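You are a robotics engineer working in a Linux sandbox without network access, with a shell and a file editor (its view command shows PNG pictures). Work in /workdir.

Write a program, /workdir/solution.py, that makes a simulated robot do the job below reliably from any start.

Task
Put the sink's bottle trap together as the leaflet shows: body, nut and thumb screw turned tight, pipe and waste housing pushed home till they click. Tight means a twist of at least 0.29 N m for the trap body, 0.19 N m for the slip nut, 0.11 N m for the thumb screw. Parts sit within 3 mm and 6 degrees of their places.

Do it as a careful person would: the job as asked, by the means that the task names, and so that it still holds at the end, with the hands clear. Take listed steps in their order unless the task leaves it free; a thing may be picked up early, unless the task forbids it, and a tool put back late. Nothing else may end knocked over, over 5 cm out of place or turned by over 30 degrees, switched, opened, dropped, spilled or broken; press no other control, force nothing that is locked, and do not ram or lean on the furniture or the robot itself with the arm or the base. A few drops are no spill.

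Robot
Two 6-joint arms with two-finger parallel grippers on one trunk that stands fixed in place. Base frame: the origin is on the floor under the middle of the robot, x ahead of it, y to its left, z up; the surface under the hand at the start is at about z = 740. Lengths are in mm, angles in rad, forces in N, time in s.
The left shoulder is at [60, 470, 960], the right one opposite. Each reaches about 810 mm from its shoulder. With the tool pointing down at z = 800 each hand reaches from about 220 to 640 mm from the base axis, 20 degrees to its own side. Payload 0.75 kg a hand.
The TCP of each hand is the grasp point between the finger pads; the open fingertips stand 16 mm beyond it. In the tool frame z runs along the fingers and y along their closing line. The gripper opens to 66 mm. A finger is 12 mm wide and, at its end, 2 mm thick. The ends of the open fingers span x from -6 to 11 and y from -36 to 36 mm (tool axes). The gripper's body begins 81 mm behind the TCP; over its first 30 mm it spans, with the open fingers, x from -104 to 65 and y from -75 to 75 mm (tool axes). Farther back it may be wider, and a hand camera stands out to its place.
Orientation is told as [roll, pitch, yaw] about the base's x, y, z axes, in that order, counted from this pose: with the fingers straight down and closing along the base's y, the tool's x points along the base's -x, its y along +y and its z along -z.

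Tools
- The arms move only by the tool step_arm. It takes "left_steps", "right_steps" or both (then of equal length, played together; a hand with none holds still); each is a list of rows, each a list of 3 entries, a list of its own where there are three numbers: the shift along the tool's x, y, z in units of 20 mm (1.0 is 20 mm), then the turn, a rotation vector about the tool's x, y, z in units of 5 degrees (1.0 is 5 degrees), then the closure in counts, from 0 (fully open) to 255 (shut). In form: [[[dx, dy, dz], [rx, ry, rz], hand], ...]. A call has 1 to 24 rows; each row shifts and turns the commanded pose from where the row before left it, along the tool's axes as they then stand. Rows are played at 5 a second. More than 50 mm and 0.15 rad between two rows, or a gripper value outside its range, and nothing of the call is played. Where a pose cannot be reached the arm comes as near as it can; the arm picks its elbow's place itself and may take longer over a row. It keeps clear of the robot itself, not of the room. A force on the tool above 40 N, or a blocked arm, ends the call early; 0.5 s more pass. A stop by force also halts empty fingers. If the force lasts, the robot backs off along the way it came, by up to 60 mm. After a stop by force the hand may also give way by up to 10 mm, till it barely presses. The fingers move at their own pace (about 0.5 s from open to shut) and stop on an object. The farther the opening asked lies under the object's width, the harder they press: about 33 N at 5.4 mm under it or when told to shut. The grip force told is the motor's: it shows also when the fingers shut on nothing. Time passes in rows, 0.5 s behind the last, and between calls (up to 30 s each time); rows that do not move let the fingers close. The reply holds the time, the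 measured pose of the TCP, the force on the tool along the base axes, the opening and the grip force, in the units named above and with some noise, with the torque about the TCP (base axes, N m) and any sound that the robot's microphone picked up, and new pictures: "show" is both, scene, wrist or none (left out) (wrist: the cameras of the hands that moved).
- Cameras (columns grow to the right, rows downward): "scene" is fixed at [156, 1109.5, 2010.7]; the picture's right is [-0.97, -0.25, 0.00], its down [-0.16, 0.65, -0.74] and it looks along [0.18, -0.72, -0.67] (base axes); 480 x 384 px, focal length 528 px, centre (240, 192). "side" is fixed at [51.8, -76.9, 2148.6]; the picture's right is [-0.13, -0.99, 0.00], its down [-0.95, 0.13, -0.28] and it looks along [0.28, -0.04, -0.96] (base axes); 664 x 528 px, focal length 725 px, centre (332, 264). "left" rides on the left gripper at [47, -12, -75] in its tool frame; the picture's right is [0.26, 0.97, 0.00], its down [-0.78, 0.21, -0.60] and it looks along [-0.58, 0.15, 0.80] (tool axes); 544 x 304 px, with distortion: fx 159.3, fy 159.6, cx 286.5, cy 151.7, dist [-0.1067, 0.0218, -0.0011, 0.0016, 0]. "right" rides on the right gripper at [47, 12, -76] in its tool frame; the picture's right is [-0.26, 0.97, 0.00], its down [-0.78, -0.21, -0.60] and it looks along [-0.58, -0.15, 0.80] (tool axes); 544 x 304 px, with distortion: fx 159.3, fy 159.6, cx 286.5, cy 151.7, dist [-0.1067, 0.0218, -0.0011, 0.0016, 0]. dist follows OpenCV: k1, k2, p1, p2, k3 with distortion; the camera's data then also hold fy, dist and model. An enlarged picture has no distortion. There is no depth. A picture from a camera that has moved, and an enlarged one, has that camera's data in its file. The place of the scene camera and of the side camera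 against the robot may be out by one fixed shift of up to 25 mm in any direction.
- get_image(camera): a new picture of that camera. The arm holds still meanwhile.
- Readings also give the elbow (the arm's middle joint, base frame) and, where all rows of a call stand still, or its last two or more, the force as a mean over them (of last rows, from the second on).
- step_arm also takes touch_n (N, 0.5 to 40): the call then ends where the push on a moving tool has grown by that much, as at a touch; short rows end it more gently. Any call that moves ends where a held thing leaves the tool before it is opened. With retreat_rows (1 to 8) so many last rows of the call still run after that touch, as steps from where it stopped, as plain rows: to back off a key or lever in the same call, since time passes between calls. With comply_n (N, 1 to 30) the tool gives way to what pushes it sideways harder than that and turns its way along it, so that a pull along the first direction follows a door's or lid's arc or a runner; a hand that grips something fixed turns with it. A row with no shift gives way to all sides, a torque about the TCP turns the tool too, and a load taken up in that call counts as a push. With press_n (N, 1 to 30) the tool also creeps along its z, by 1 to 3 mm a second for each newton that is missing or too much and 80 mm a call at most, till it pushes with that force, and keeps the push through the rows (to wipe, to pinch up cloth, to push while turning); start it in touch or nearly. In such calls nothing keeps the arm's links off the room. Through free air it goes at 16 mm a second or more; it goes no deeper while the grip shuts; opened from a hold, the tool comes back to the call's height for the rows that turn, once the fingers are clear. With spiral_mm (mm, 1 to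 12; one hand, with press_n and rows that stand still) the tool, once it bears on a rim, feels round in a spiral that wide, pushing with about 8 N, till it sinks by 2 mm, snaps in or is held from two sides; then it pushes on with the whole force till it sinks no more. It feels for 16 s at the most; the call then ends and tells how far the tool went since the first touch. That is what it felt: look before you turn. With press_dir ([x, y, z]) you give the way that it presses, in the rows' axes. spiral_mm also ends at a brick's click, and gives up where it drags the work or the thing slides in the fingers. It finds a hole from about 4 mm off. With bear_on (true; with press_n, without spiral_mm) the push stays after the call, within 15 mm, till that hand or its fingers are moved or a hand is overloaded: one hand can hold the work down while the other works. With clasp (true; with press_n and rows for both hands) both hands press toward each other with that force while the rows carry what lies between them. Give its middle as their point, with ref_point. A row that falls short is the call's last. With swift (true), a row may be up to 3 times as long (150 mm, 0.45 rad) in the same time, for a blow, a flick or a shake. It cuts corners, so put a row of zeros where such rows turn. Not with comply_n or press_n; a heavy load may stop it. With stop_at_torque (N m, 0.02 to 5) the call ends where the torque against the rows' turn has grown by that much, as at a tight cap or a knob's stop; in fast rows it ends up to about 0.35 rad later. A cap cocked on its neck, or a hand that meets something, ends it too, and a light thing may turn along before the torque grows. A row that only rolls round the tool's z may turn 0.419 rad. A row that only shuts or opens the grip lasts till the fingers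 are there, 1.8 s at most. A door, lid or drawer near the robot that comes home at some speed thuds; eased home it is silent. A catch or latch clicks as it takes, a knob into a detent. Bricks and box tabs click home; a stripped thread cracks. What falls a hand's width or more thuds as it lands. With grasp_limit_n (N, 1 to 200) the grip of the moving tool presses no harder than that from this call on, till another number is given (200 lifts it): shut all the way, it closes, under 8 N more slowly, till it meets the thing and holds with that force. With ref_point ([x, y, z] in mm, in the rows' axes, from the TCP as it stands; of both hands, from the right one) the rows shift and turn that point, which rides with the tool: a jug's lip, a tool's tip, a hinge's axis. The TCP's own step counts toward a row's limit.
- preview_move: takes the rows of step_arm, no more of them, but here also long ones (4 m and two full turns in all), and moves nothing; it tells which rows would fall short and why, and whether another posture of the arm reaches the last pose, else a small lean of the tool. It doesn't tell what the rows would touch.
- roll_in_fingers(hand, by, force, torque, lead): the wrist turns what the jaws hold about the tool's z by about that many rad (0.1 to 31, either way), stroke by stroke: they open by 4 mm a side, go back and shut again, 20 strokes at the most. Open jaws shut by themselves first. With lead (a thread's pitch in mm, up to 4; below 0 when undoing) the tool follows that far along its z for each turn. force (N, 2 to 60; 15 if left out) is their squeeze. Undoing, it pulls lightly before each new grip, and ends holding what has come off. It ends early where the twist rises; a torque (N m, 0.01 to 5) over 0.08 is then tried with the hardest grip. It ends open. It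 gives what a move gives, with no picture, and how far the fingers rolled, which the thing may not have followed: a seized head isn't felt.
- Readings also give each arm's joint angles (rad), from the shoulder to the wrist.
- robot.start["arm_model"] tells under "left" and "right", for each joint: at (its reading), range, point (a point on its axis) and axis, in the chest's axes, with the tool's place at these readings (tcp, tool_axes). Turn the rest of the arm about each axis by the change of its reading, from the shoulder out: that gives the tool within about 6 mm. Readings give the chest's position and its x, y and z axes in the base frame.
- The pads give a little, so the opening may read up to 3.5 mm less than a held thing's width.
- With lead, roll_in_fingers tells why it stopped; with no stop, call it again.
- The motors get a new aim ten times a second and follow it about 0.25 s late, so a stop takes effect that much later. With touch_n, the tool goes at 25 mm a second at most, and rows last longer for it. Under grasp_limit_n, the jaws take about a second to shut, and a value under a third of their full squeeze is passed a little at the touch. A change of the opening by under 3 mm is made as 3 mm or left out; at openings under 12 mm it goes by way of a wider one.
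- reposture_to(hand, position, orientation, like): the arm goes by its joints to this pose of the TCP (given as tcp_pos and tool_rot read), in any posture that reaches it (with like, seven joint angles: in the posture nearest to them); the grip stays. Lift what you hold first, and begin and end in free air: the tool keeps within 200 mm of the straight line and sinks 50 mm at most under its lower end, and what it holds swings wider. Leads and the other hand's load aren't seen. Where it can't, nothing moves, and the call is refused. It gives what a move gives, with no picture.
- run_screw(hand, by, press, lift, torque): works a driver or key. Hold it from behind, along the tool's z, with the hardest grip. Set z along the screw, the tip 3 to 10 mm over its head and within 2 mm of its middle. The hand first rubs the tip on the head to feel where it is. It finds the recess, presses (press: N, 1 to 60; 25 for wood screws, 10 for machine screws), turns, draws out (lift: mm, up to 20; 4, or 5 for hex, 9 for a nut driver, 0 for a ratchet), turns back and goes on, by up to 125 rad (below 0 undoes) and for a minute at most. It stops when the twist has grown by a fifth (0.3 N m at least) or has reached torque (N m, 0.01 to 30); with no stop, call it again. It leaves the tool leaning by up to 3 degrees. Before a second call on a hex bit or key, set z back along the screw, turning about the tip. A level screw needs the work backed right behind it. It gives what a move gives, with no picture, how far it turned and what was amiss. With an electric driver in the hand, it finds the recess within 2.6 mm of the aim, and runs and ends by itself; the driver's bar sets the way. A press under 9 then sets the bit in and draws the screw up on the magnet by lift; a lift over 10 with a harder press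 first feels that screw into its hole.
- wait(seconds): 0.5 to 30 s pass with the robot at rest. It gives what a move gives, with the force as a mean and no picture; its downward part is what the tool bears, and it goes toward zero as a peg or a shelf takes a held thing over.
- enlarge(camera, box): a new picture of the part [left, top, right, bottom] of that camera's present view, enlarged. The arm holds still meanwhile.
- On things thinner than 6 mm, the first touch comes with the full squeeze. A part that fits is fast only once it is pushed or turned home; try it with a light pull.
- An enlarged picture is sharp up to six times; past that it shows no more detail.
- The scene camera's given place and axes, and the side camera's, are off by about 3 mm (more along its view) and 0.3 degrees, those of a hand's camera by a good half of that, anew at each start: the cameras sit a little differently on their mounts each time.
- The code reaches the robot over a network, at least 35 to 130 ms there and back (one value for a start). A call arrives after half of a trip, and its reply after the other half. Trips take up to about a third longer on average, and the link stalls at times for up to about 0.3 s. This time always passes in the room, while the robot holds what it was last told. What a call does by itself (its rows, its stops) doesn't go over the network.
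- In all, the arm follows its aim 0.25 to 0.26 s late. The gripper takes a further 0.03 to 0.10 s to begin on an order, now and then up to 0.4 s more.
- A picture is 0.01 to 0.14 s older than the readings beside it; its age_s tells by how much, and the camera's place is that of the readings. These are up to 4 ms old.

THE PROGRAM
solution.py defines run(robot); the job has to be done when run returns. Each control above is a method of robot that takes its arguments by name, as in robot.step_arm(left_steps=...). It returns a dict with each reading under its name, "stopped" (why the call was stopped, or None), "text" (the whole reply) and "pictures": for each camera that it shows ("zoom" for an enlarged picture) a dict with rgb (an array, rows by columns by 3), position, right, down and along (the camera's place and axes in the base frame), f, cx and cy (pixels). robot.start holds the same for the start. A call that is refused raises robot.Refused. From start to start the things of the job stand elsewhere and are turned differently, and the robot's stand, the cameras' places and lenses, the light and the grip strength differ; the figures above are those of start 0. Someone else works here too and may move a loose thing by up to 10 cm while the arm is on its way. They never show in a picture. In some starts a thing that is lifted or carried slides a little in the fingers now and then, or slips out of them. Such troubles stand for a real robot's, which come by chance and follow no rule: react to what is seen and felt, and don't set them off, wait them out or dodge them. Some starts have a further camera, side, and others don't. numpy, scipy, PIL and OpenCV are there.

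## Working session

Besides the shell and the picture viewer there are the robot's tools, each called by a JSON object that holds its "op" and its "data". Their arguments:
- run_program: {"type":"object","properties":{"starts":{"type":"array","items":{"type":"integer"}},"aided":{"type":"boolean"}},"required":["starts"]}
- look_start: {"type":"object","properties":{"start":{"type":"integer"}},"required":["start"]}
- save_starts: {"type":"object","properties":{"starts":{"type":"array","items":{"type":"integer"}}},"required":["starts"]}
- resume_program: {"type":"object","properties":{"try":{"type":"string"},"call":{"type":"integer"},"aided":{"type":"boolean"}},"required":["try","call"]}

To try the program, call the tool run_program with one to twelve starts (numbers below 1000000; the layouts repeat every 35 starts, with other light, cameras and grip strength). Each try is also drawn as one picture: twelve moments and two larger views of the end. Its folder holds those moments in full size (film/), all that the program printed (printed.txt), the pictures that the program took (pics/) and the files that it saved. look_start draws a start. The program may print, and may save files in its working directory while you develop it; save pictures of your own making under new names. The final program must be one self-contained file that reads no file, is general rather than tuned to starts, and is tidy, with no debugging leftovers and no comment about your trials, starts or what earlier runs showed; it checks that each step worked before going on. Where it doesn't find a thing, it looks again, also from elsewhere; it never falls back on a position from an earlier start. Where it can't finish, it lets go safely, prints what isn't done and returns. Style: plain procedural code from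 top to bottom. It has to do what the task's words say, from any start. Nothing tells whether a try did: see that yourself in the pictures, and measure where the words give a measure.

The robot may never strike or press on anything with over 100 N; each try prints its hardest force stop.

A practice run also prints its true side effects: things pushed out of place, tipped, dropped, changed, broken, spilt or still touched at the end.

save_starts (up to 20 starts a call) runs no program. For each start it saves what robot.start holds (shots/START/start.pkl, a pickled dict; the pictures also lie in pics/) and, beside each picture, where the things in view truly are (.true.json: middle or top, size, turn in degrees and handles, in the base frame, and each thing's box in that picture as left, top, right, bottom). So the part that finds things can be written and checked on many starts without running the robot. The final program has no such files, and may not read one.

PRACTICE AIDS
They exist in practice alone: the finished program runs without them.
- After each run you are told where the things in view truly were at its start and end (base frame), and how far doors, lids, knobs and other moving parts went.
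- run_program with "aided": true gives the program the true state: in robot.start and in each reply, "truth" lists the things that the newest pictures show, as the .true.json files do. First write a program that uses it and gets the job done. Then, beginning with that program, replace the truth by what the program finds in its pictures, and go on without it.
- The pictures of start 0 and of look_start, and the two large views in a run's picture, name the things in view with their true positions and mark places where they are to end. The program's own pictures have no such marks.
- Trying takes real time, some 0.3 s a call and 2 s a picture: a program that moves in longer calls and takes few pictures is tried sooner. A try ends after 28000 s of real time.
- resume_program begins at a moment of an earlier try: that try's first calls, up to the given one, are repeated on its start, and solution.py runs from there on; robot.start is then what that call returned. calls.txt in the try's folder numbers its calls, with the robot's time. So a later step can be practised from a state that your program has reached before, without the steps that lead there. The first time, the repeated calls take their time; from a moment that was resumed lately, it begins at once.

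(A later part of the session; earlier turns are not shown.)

View /workdir/tmp/m1.png

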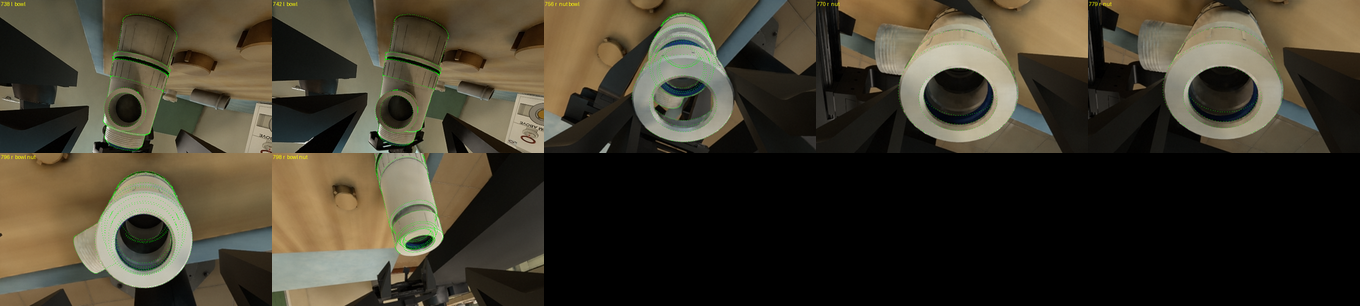

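```bash
cd /workdir; ls; wc -l src/*.py dev/*.py
```

```text
build.sh
dev
o.sh
pics
runs
shots
solution.py
src
start0
tmp
x.sh
   180 src/1_geometry.py
   227 src/2_parts.py
   198 src/3a_vision.py
   140 src/3b_finding.py
   189 src/4_motion.py
   211 src/5_looking.py
   337 src/6_handling.py
   235 src/7_steps.py
    42 dev/base0.py
   112 dev/dbg.py
    30 dev/e1.py
    10 dev/e2.py
    14 dev/e3.py
    30 dev/e4.py
    22 dev/e5.py
    22 dev/e6.py
    20 dev/e7.py
     8 dev/e8.py
    15 dev/ed.py
   102 dev/kin.py
    20 dev/off.py
   116 dev/vis.py
     9 dev/x.py
  2289 total
```

```bash
cd /workdir; cat src/1_geometry.py src/2_parts.py
```

```text
"""Puts the bottle trap together in the leaflet's order.

The hand cameras find the parts by fitting their outlines. Every fit also refines a model of
each arm's own errors, so that the arms can be steered by their joint readings.
Lengths are in mm, angles in rad, poses are 4x4 matrices.
"""
import itertools
from types import SimpleNamespace as Record

import cv2
import numpy as np
from numpy.linalg import norm
from scipy.spatial import ConvexHull

# ---------------------------------------------------------------- geometry

X, Y, Z = np.eye(3)
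PI = np.pi


def rot(vector):
    return cv2.Rodrigues(np.array(vector, float))[0]


def rotvec(matrix):
    return cv2.Rodrigues(np.array(matrix[:3, :3]))[0].ravel()


def frame(turn=np.eye(3), place=(0, 0, 0)):
    pose = np.eye(4)
    pose[:3, :3], pose[:3, 3] = turn, place
    return pose


def shift(vector):
    return frame(place=vector)


def inv(pose):
    return frame(pose[:3, :3].T, -pose[:3, 3] @ pose[:3, :3])


def apply(pose, points):
    return np.asarray(points) @ pose[:3, :3].T + pose[:3, 3]


def unit(vector):
    return vector / (norm(vector, axis=-1, keepdims=True) + 1e-12)


def skew(v):
    return np.array([[0, -v[2], v[1]], [v[2], 0, -v[0]], [-v[1], v[0], 0]])


def angle(a, b):
    return np.arccos(np.clip(unit(a) @ unit(b), -1, 1))


def heading(yaw):
    return np.array([np.cos(yaw), np.sin(yaw), 0])


def twisted(pose, twist, about):
    """The pose shifted by twist[:3] and turned by twist[3:] about a point."""
    turn = rot(twist[3:])
    return frame(turn, about + twist[:3] - turn @ about) @ pose


def carry_twist(source, target):
    """Maps a twist about one point to the same motion told about another point."""
    matrix = np.eye(6)
    matrix[:3, 3:] = skew(source - target)
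    return matrix


def turn_twist(turn):
    matrix = np.zeros((6, 6))
    matrix[:3, :3] = matrix[3:, 3:] = turn
    return matrix


def pointing(yaw, tilt=0.0, spin=0.0):
    """Tool axes: fingers down, then raised by tilt toward yaw, then rolled by spin."""
    return rot(Z * yaw) @ rot(Y * (PI - tilt)) @ rot(Z * spin)


# ---------------------------------------------------------------- the arms

HANDS = ("left", "right")
OTHER = {"left": "right", "right": "left"}
SIDE = {"left": 1, "right": -1}
SHOULDER = {hand: np.array([60.0, 470 * SIDE[hand], 960]) for hand in HANDS}
JOINT_AXES = (2, 1, 1, 2, 1, 2)
LINKS = np.array([[0, 0, 0], [59.55, 0, 300], [0, 0, 0], [0, 0, 300], [0, 0, 0], [0, 0, 199.75]])
JOINT_LOW = np.array([-3.0, -1.75, 0.42, -2.95, -1.75, -3.0])
JOINT_HIGH = np.array([3.0, 1.20, 3.05, 2.95, 2.15, 3.0])

# An arm's errors: joint offsets, shift and turn of its foot, shift and turn of its camera.
ERROR_SPREAD = np.tile([.02, .015, .015, .04, .02, .04] + [3] * 3 + [.01] * 3 + [2] * 3 + [.008] * 3, 2)
ERROR_SLOT = {"left": slice(0, 18), "right": slice(18, 36)}

state = Record()


def chain(hand, joints):
    """The tool's pose by the motors' readings, and each joint's axis and place."""
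    turn, place, axes, places = np.eye(3), SHOULDER[hand], [], []
    for value, axis, link in zip(joints, JOINT_AXES, LINKS):
        axes.append(turn[:, axis])
        places.append(place)
        turn = turn @ rot((X, Y, Z)[axis] * value)
        place = place + turn @ link
    return frame(turn, place), np.array(axes), np.array(places)


def read_pose(hand, joints):
    return chain(hand, joints)[0]


def jacobian(hand, joints):
    pose, axes, places = chain(hand, joints)
    return np.vstack([np.cross(axes, pose[:3, 3] - places).T, axes.T])


def read_joints(hand, pose):
    """The joints at which the motors would read this pose; None out of reach. For level fingers the wrist bends up."""
    wrist = apply(pose, -LINKS[5]) - SHOULDER[hand]
    upper, fore, crank = norm(LINKS[1]), norm(LINKS[3]), np.arctan2(LINKS[1, 0], LINKS[1, 2])
    cosine = (wrist @ wrist - upper ** 2 - fore ** 2) / (2 * upper * fore)
    if abs(cosine) > 1:
        return None
    bend = np.arccos(cosine)
    waist = np.arctan2(wrist[1], wrist[0])
    lean = np.arctan2(norm(wrist[:2]), wrist[2]) - np.arctan2(fore * np.sin(bend), upper + fore * cosine)
    m = (rot(Z * waist) @ rot(Y * (lean + bend))).T @ pose[:3, :3]
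    sign = 1 if pose[2, 2] < -.33 else -1
    return np.array([waist, lean - crank, bend + crank, np.arctan2(sign * m[1, 2], sign * m[0, 2]),
                     sign * np.arccos(np.clip(m[2, 2], -1, 1)), np.arctan2(sign * m[2, 1], -sign * m[2, 0])])


def joints_near(hand, joints, pose, hold):
    """The joints that read this pose, found from close ones; hold weighs keeping to those."""
    now, scale = read_pose(hand, joints), np.repeat([1 / 200, 1], 3)
    miss = np.r_[pose[:3, 3] - now[:3, 3], rotvec(pose @ inv(now))] * scale
    system = np.vstack([jacobian(hand, joints) * scale[:, None], hold * np.eye(6)])
    return joints + np.linalg.lstsq(system, np.r_[miss, np.zeros(6)], rcond=None)[0]


def foot_pose(hand):
    return twisted(np.eye(4), state.errors[ERROR_SLOT[hand]][6:12], SHOULDER[hand])


def tool_pose(hand, joints=None):
    """Where the tool truly is at these joint readings."""
    joints = state.joints[hand] if joints is None else joints
    return foot_pose(hand) @ read_pose(hand, joints + state.errors[ERROR_SLOT[hand]][:6])


def joints_for(hand, pose):
    """The joint readings that truly put the tool at this pose; None where there are none."""
    joints = read_joints(hand, inv(foot_pose(hand)) @ pose)
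    if joints is None:
        return None
    joints = joints - state.errors[ERROR_SLOT[hand]][:6]
    return joints if (joints > JOINT_LOW).all() and (joints < JOINT_HIGH).all() and abs(joints[4]) > .25 else None


def camera_mount(hand):
    mount = state.mount[hand]
    return twisted(mount, state.errors[ERROR_SLOT[hand]][12:], mount[:3, 3])


def bearing(hand, place):
    return np.arctan2(place[1] - SHOULDER[hand][1], place[0] - SHOULDER[hand][0])


def reach(hand, place):
    return norm((place - SHOULDER[hand])[:2])


# ---------------------------------------------------------------- the parts' shapes

TABLE_TOP, BOARD_TOP = 740.0, 752.0

# Sections of the round parts: radius, height, and whether that corner shows as an edge
# (-1: neither it nor the side that follows is a real outline).
PROFILES = {
    "bowl": [(0, 0, 0), (26, 0, 1), (26, 27, 0), (29, 27, 1), (29, 30, 1), (24.3, 30, 0), (24.3, 41.2, 1),
             (23, 43, 1), (20.9, 43, 1), (20.9, 3, 0), (0, 3, 0)],
    "seal": [(25, 0, 0), (28.5, 0, 1), (28.5, 3, 1), (25, 3, 1)],
    "body": [(25.4, 0, 1), (28.5, 0, 1), (28.5, 14.2, 1), (27.8, 14.2, 0), (27.7, 59.7, 1), (25.6, 61.7, 1),
             (23.1, 61.7, 0), (23.1, 78, 1), (20.7, 78, 1), (20.7, 75.7, 0), (16.4, 75.7, 1), (16.4, 58, 0),
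             (24.7, 58, 0)],
    "washer": [(16.4, 0, 0), (20.5, 0, 1), (20.5, 6, 1), (17.5, 6, 1), (16.4, 5, 1)],
    "nut": [(24.2, 0, 1), (27.5, 0, 1), (27.5, 18, 1), (26.5, 19, 0), (18, 19, 1), (16.4, 18, 0), (16.4, 16, 1),
            (24.2, 16, 0)],
    "pipe": [(13, 0, 1), (15, 0, 1), (16, 1.2, 1), (16, 67, 0), (19, 67, 1), (19, 71, 1), (16, 71, 0),
             (16, 83.8, 1), (15, 85, 1), (13, 85, 1)],
    "housing": [(16.7, 0, 0), (19.8, 0, 1), (19.8, 18.4, 0), (28.5, 27, 1), (28.5, 36, 1), (21.2, 36, 0),
                (21.2, 38, 1), (20.4, 39, 1), (18.2, 39, 1), (18.2, 20, 0)],
    "gasket": [(22, 0, 0), (28.5, 0, 1), (28.5, 4, 1), (22, 4, 1)],
    "strainer": [(3.8, 0, 0), (17, 0, 1), (17, 9.5, 0), (29, 9.5, 1), (29, 11, 0), (28.2, 12, 1), (16.4, 12, 1),
                 (15.6, 11, 0), (15.6, 2, 0), (3.8, 2, 1)],
    "screw": [(0, 0, 0), (2, 0, 1), (3, 1, 0), (3, 14, 0), (7, 14, 1), (7, 25, 0), (12, 25, 1), (12, 36.2, 1),
              (11, 37, 1), (0, 37, 0)],
    "block": [(3.7, 0, 0), (15, 0, -1), (15, 16, 0), (3.7, 16, 1)],
    **{ring + " peg": [(0, 0, 0), (radius, 0, 0), (radius, 12, 0), (radius - 1, 13, 1), (0, 13, 0)]
       for ring, radius in (("seal", 23.6), ("washer", 15.3), ("gasket", 20.8))},
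}
FIXTURES = {"seal peg": (-60, 130), "washer peg": (-60, 220), "gasket peg": (-60, -130), "block": (-10, -310)}
BOARD_HALF = np.array([170, 380])
OUTLET = [(12.4, 20, 0), (16.1, 20, 0), (16.1, 51.6, 1), (12.4, 51.6, 1)]
BOSS = [(3, 20, 0), (7, 20, -1), (7, 28, 1), (3.3, 28, 1)]


def make_shape(pieces, lines=()):
    """Round pieces, each with its pose in the shape's frame, and straight edges."""
    pieces = [(np.array(profile, float), pose) for profile, pose in pieces]
    rims = [apply(pose, [r * heading(yaw) + z * Z for r, z, _ in profile for yaw in np.arange(16) * PI / 8])
            for profile, pose in pieces]
    points = np.vstack(rims + [np.array(line) for line in lines])
    hull = points[ConvexHull(points).vertices]
    middle = Z * (hull[:, 2].min() + hull[:, 2].max()) / 2
    drums = [(inv(pose), np.array([(max(a[0], b[0]), a[1], b[1]) for a, b in zip(profile, profile[1:]) if b[1] > a[1]]))
             for profile, pose in pieces]
    return Record(pieces=pieces, lines=lines, hull=hull, drums=drums, middle=middle, height=hull[:, 2].max(),
                  size=norm(hull - middle, axis=1).max())


def part_shape(name):
    pieces, lines = [(PROFILES[name], np.eye(4))], []
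    if name == "body":
        pieces.append((OUTLET, frame(rot(Y * PI / 2), Z * 37.7)))
    if name == "housing":
        pieces.append((BOSS, np.eye(4)))
    if name == "block":
        corners = [21.2 * heading(PI / 4 + k * PI / 2) + 16 * Z for k in range(5)]
        lines = list(zip(corners, corners[1:]))
    return make_shape(pieces, lines)


SHAPES = {name: part_shape(name) for name in PROFILES}


def ray_hits(shape, origins, ways):
    """How far along each ray it crosses the shape's faces (nan for a miss)."""
    found = []
    for profile, pose in shape.pieces:
        a, b = profile[:, :2], np.roll(profile[:, :2], -1, 0)
        flat = a[:, 1] == b[:, 1]
        slope = (b[:, 0] - a[:, 0]) / np.where(flat, 1, b[:, 1] - a[:, 1])
        px, py, pz = apply(inv(pose), origins).T[:, :, None]
        dx, dy, dz = (ways @ pose[:3, :3]).T[:, :, None]
        r0, r1 = a[:, 0] + slope * (pz - a[:, 1]), slope * dz
        qa, qb, qc = dx * dx + dy * dy - r1 * r1, px * dx + py * dy - r0 * r1, px * px + py * py - r0 * r0
        with np.errstate(all="ignore"):
            root = np.sqrt(qb * qb - qa * qc)
            for t in ((root - qb) / qa, (-root - qb) / qa):
                z = pz + t * dz
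                found.append(np.where(~flat & ((z - a[:, 1]) * (z - b[:, 1]) <= 0), t, np.nan))
            t = (a[flat, 1] - pz) / dz
            r = np.hypot(px + t * dx, py + t * dy)
            found.append(np.where((r - a[flat, 0]) * (r - b[flat, 0]) <= 0, t, np.nan))
    return np.hstack(found)


def piece_edges(profile, eye, gap):
    """Rows of point, direction and outward normal along a round piece's rims and flanks."""
    sides = np.roll(profile[:, :2], -1, 0) - profile[:, :2]
    lengths = norm(sides, axis=1)
    normals = np.c_[sides[:, 1], -sides[:, 0]] / lengths[:, None]
    rows = []
    for i, (r, z, shows) in enumerate(profile):
        if shows > 0:
            count = max(12, int(2 * PI * r / gap))
            yaw = np.arange(count) * 2 * PI / count
            out = np.stack([np.cos(yaw), np.sin(yaw), 0 * yaw], 1)
            corner = normals[i] + normals[i - 1]
            rows.append(np.stack([r * out + z * Z, out @ skew(-Z), corner[0] * out + corner[1] * Z], 1))
        if shows >= 0 and normals[i, 0] > .3 and lengths[i] > 1.2:
            cosine = (r - normals[i, 1] / normals[i, 0] * (eye[2] - z)) / (norm(eye[:2]) + 1e-9)
            for sign in (1, -1) if abs(cosine) < 1 else ():
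                out = heading(np.arctan2(eye[1], eye[0]) + sign * np.arccos(cosine))
                along = sides[i, 0] * out + sides[i, 1] * Z
                count = max(1, int(lengths[i] / gap))
                flank = np.tile([r * out + z * Z, along / lengths[i], normals[i, 0] * out + normals[i, 1] * Z],
                                (count, 1, 1))
                flank[:, 0] += (np.arange(count)[:, None] + .5) / count * along
                rows.append(flank)
    return np.concatenate(rows)


def outline(shape, pose, gap):
    """The edges that a camera sees of a shape at this pose in its frame: points, directions, weights."""
    eye = inv(pose)[:3, 3]
    rows = []
    for profile, place in shape.pieces:
        rows.append(piece_edges(profile, apply(inv(place), eye), gap) @ place[:3, :3].T)
        rows[-1][:, 0] += place[:3, 3]
    for a, b in shape.lines:
        rows.append([[point, unit(b - a), Z] for point in np.linspace(a, b, int(norm(b - a) / gap))])
    points, ways, normals = np.concatenate(rows).transpose(1, 0, 2)
    hits = ray_hits(shape, points + .03 * normals, unit(eye - points))
    seen = ~(hits > 0).any(1)
    weights = np.where(~(hits < 0).any(1), 1, np.where((hits > -1.5).any(1), .4, .8))
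    return apply(pose, points[seen]), ways[seen] @ pose[:3, :3].T, weights[seen]


# A finger's corners in the tool frame, y counted outward from its pad.
FINGER = np.array([(x, y, z) for xs, ys, z in (((-6, 8), (0, 3), 16), ((-19, 19), (2, 28), -40), ((-21, 21), (0, 42), -70))
                   for x in xs for y in ys], float)


def finger_points(width):
    """Points on the outside of each finger, the closer together the nearer its tip."""
    rims = [np.vstack([rim, (rim[:2] + rim[2:]) / 2]) for rim in FINGER.reshape(3, 4, 3)]
    points = np.vstack([rims[0] + (rims[1] - rims[0]) * part for part in (0, .07, .15, .25, .35, .5, .7, 1)] + rims[2:])
    return [(points + Y * width / 2) * [1, sign, 1] - .7 * Y for sign in (1, -1)]


# ---------------------------------------------------------------- where things are

def new_thing(name, pose, spread, hand=None):
    """A belief about a part's pose: in the room, or in the tool frame of the hand that holds it."""
    shape = state.shapes[name]
    spread = np.array(spread, float)
    return Record(name=name, shape=shape, hand=hand, guess=pose, spread=spread, twist=np.zeros(6), sightings=[],
                  pivot=12 * Z if hand else apply(pose, shape.middle), gain=np.zeros((6, 36)), cov=np.diag(spread ** 2))


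def own_pose(thing):
    return twisted(thing.guess, thing.twist, thing.pivot)


def pose_of(thing):
    return tool_pose(thing.hand) @ own_pose(thing) if thing.hand else own_pose(thing)


def middle_of(thing):
    return apply(pose_of(thing), thing.shape.middle)


def arm_effect(hand, joints, point):
    """How a point that rides on the tool moves with the arm's joint and foot errors."""
    _, axes, places = chain(hand, joints + state.errors[ERROR_SLOT[hand]][:6])
    return np.hstack([np.vstack([np.cross(axes, point - places).T, axes.T]), carry_twist(SHOULDER[hand], point)])


def expected_view(thing, view):
    """The thing's pose in a camera's frame, and how that depends on the arms' errors and its own."""
    tool = tool_pose(view.hand, view.joints[view.hand])
    camera = tool @ camera_mount(view.hand)
    parent = tool_pose(thing.hand, view.joints[thing.hand]) if thing.hand else np.eye(4)
    pose = parent @ own_pose(thing)
    middle = apply(pose, thing.shape.middle)
    by_arms = np.zeros((6, 36))
    by_arms[:, ERROR_SLOT[view.hand]] = -np.hstack([arm_effect(view.hand, view.joints[view.hand], middle),
                                                    carry_twist(camera[:3, 3], middle) @ turn_twist(tool[:3, :3])])
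    if thing.hand:
        by_arms[:, ERROR_SLOT[thing.hand]][:, :12] += arm_effect(thing.hand, view.joints[thing.hand], middle)
    by_own = carry_twist(apply(parent, thing.pivot + thing.twist[:3]), middle) @ turn_twist(parent[:3, :3])
    to_camera = turn_twist(camera[:3, :3].T)
    return inv(camera) @ pose, to_camera @ by_arms, to_camera @ by_own


def pose_gap(shape, a, b):
    """The twist about the shape's middle that leads from pose b to pose a."""
    return np.r_[apply(a, shape.middle) - apply(b, shape.middle), rotvec(a @ inv(b))]


def adjust(rounds=2):
    """Fits the arms' errors and the things' poses to all sightings so far."""
    for _ in range(rounds):
        normal, pull = np.diag(ERROR_SPREAD ** -2), -state.errors / ERROR_SPREAD ** 2
        for thing in state.sighted:
            block, side = np.zeros((42, 42)), np.zeros(42)
            for sighting in thing.sightings:
                pose, by_arms, by_own = expected_view(thing, sighting)
                miss = sighting.offset - pose_gap(thing.shape, pose, sighting.pose)
                sighting.misfit = miss @ sighting.weight @ miss
                effect = np.hstack([by_arms, by_own])
                weighed = effect.T @ sighting.weight / (1 + sighting.age * sighting.misfit / 20)
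                block += weighed @ effect
                side += weighed @ miss
                sighting.age = 1
            thing.cov = np.linalg.inv(block[36:, 36:] + np.diag(thing.spread ** -2))
            thing.gain = thing.cov @ block[36:, :36]
            step = thing.cov @ (side[36:] - thing.twist / thing.spread ** 2)
            thing.twist = thing.twist + step
            normal += block[:36, :36] - block[:36, 36:] @ thing.gain
            pull += side[:36] - block[:36, 36:] @ step
        state.errors_cov = np.linalg.inv(normal)
        step = state.errors_cov @ pull
        state.errors = state.errors + step
        for thing in state.sighted:
            thing.twist = thing.twist - thing.gain @ step


def add_sighting(thing, sighting):
    if not thing.sightings:
        state.sighted.append(thing)
        if not thing.hand:  # Where on the table a part was expected tells nothing about the arms.
            thing.spread[:2] = 30
    thing.sightings.append(sighting)
    adjust()
```

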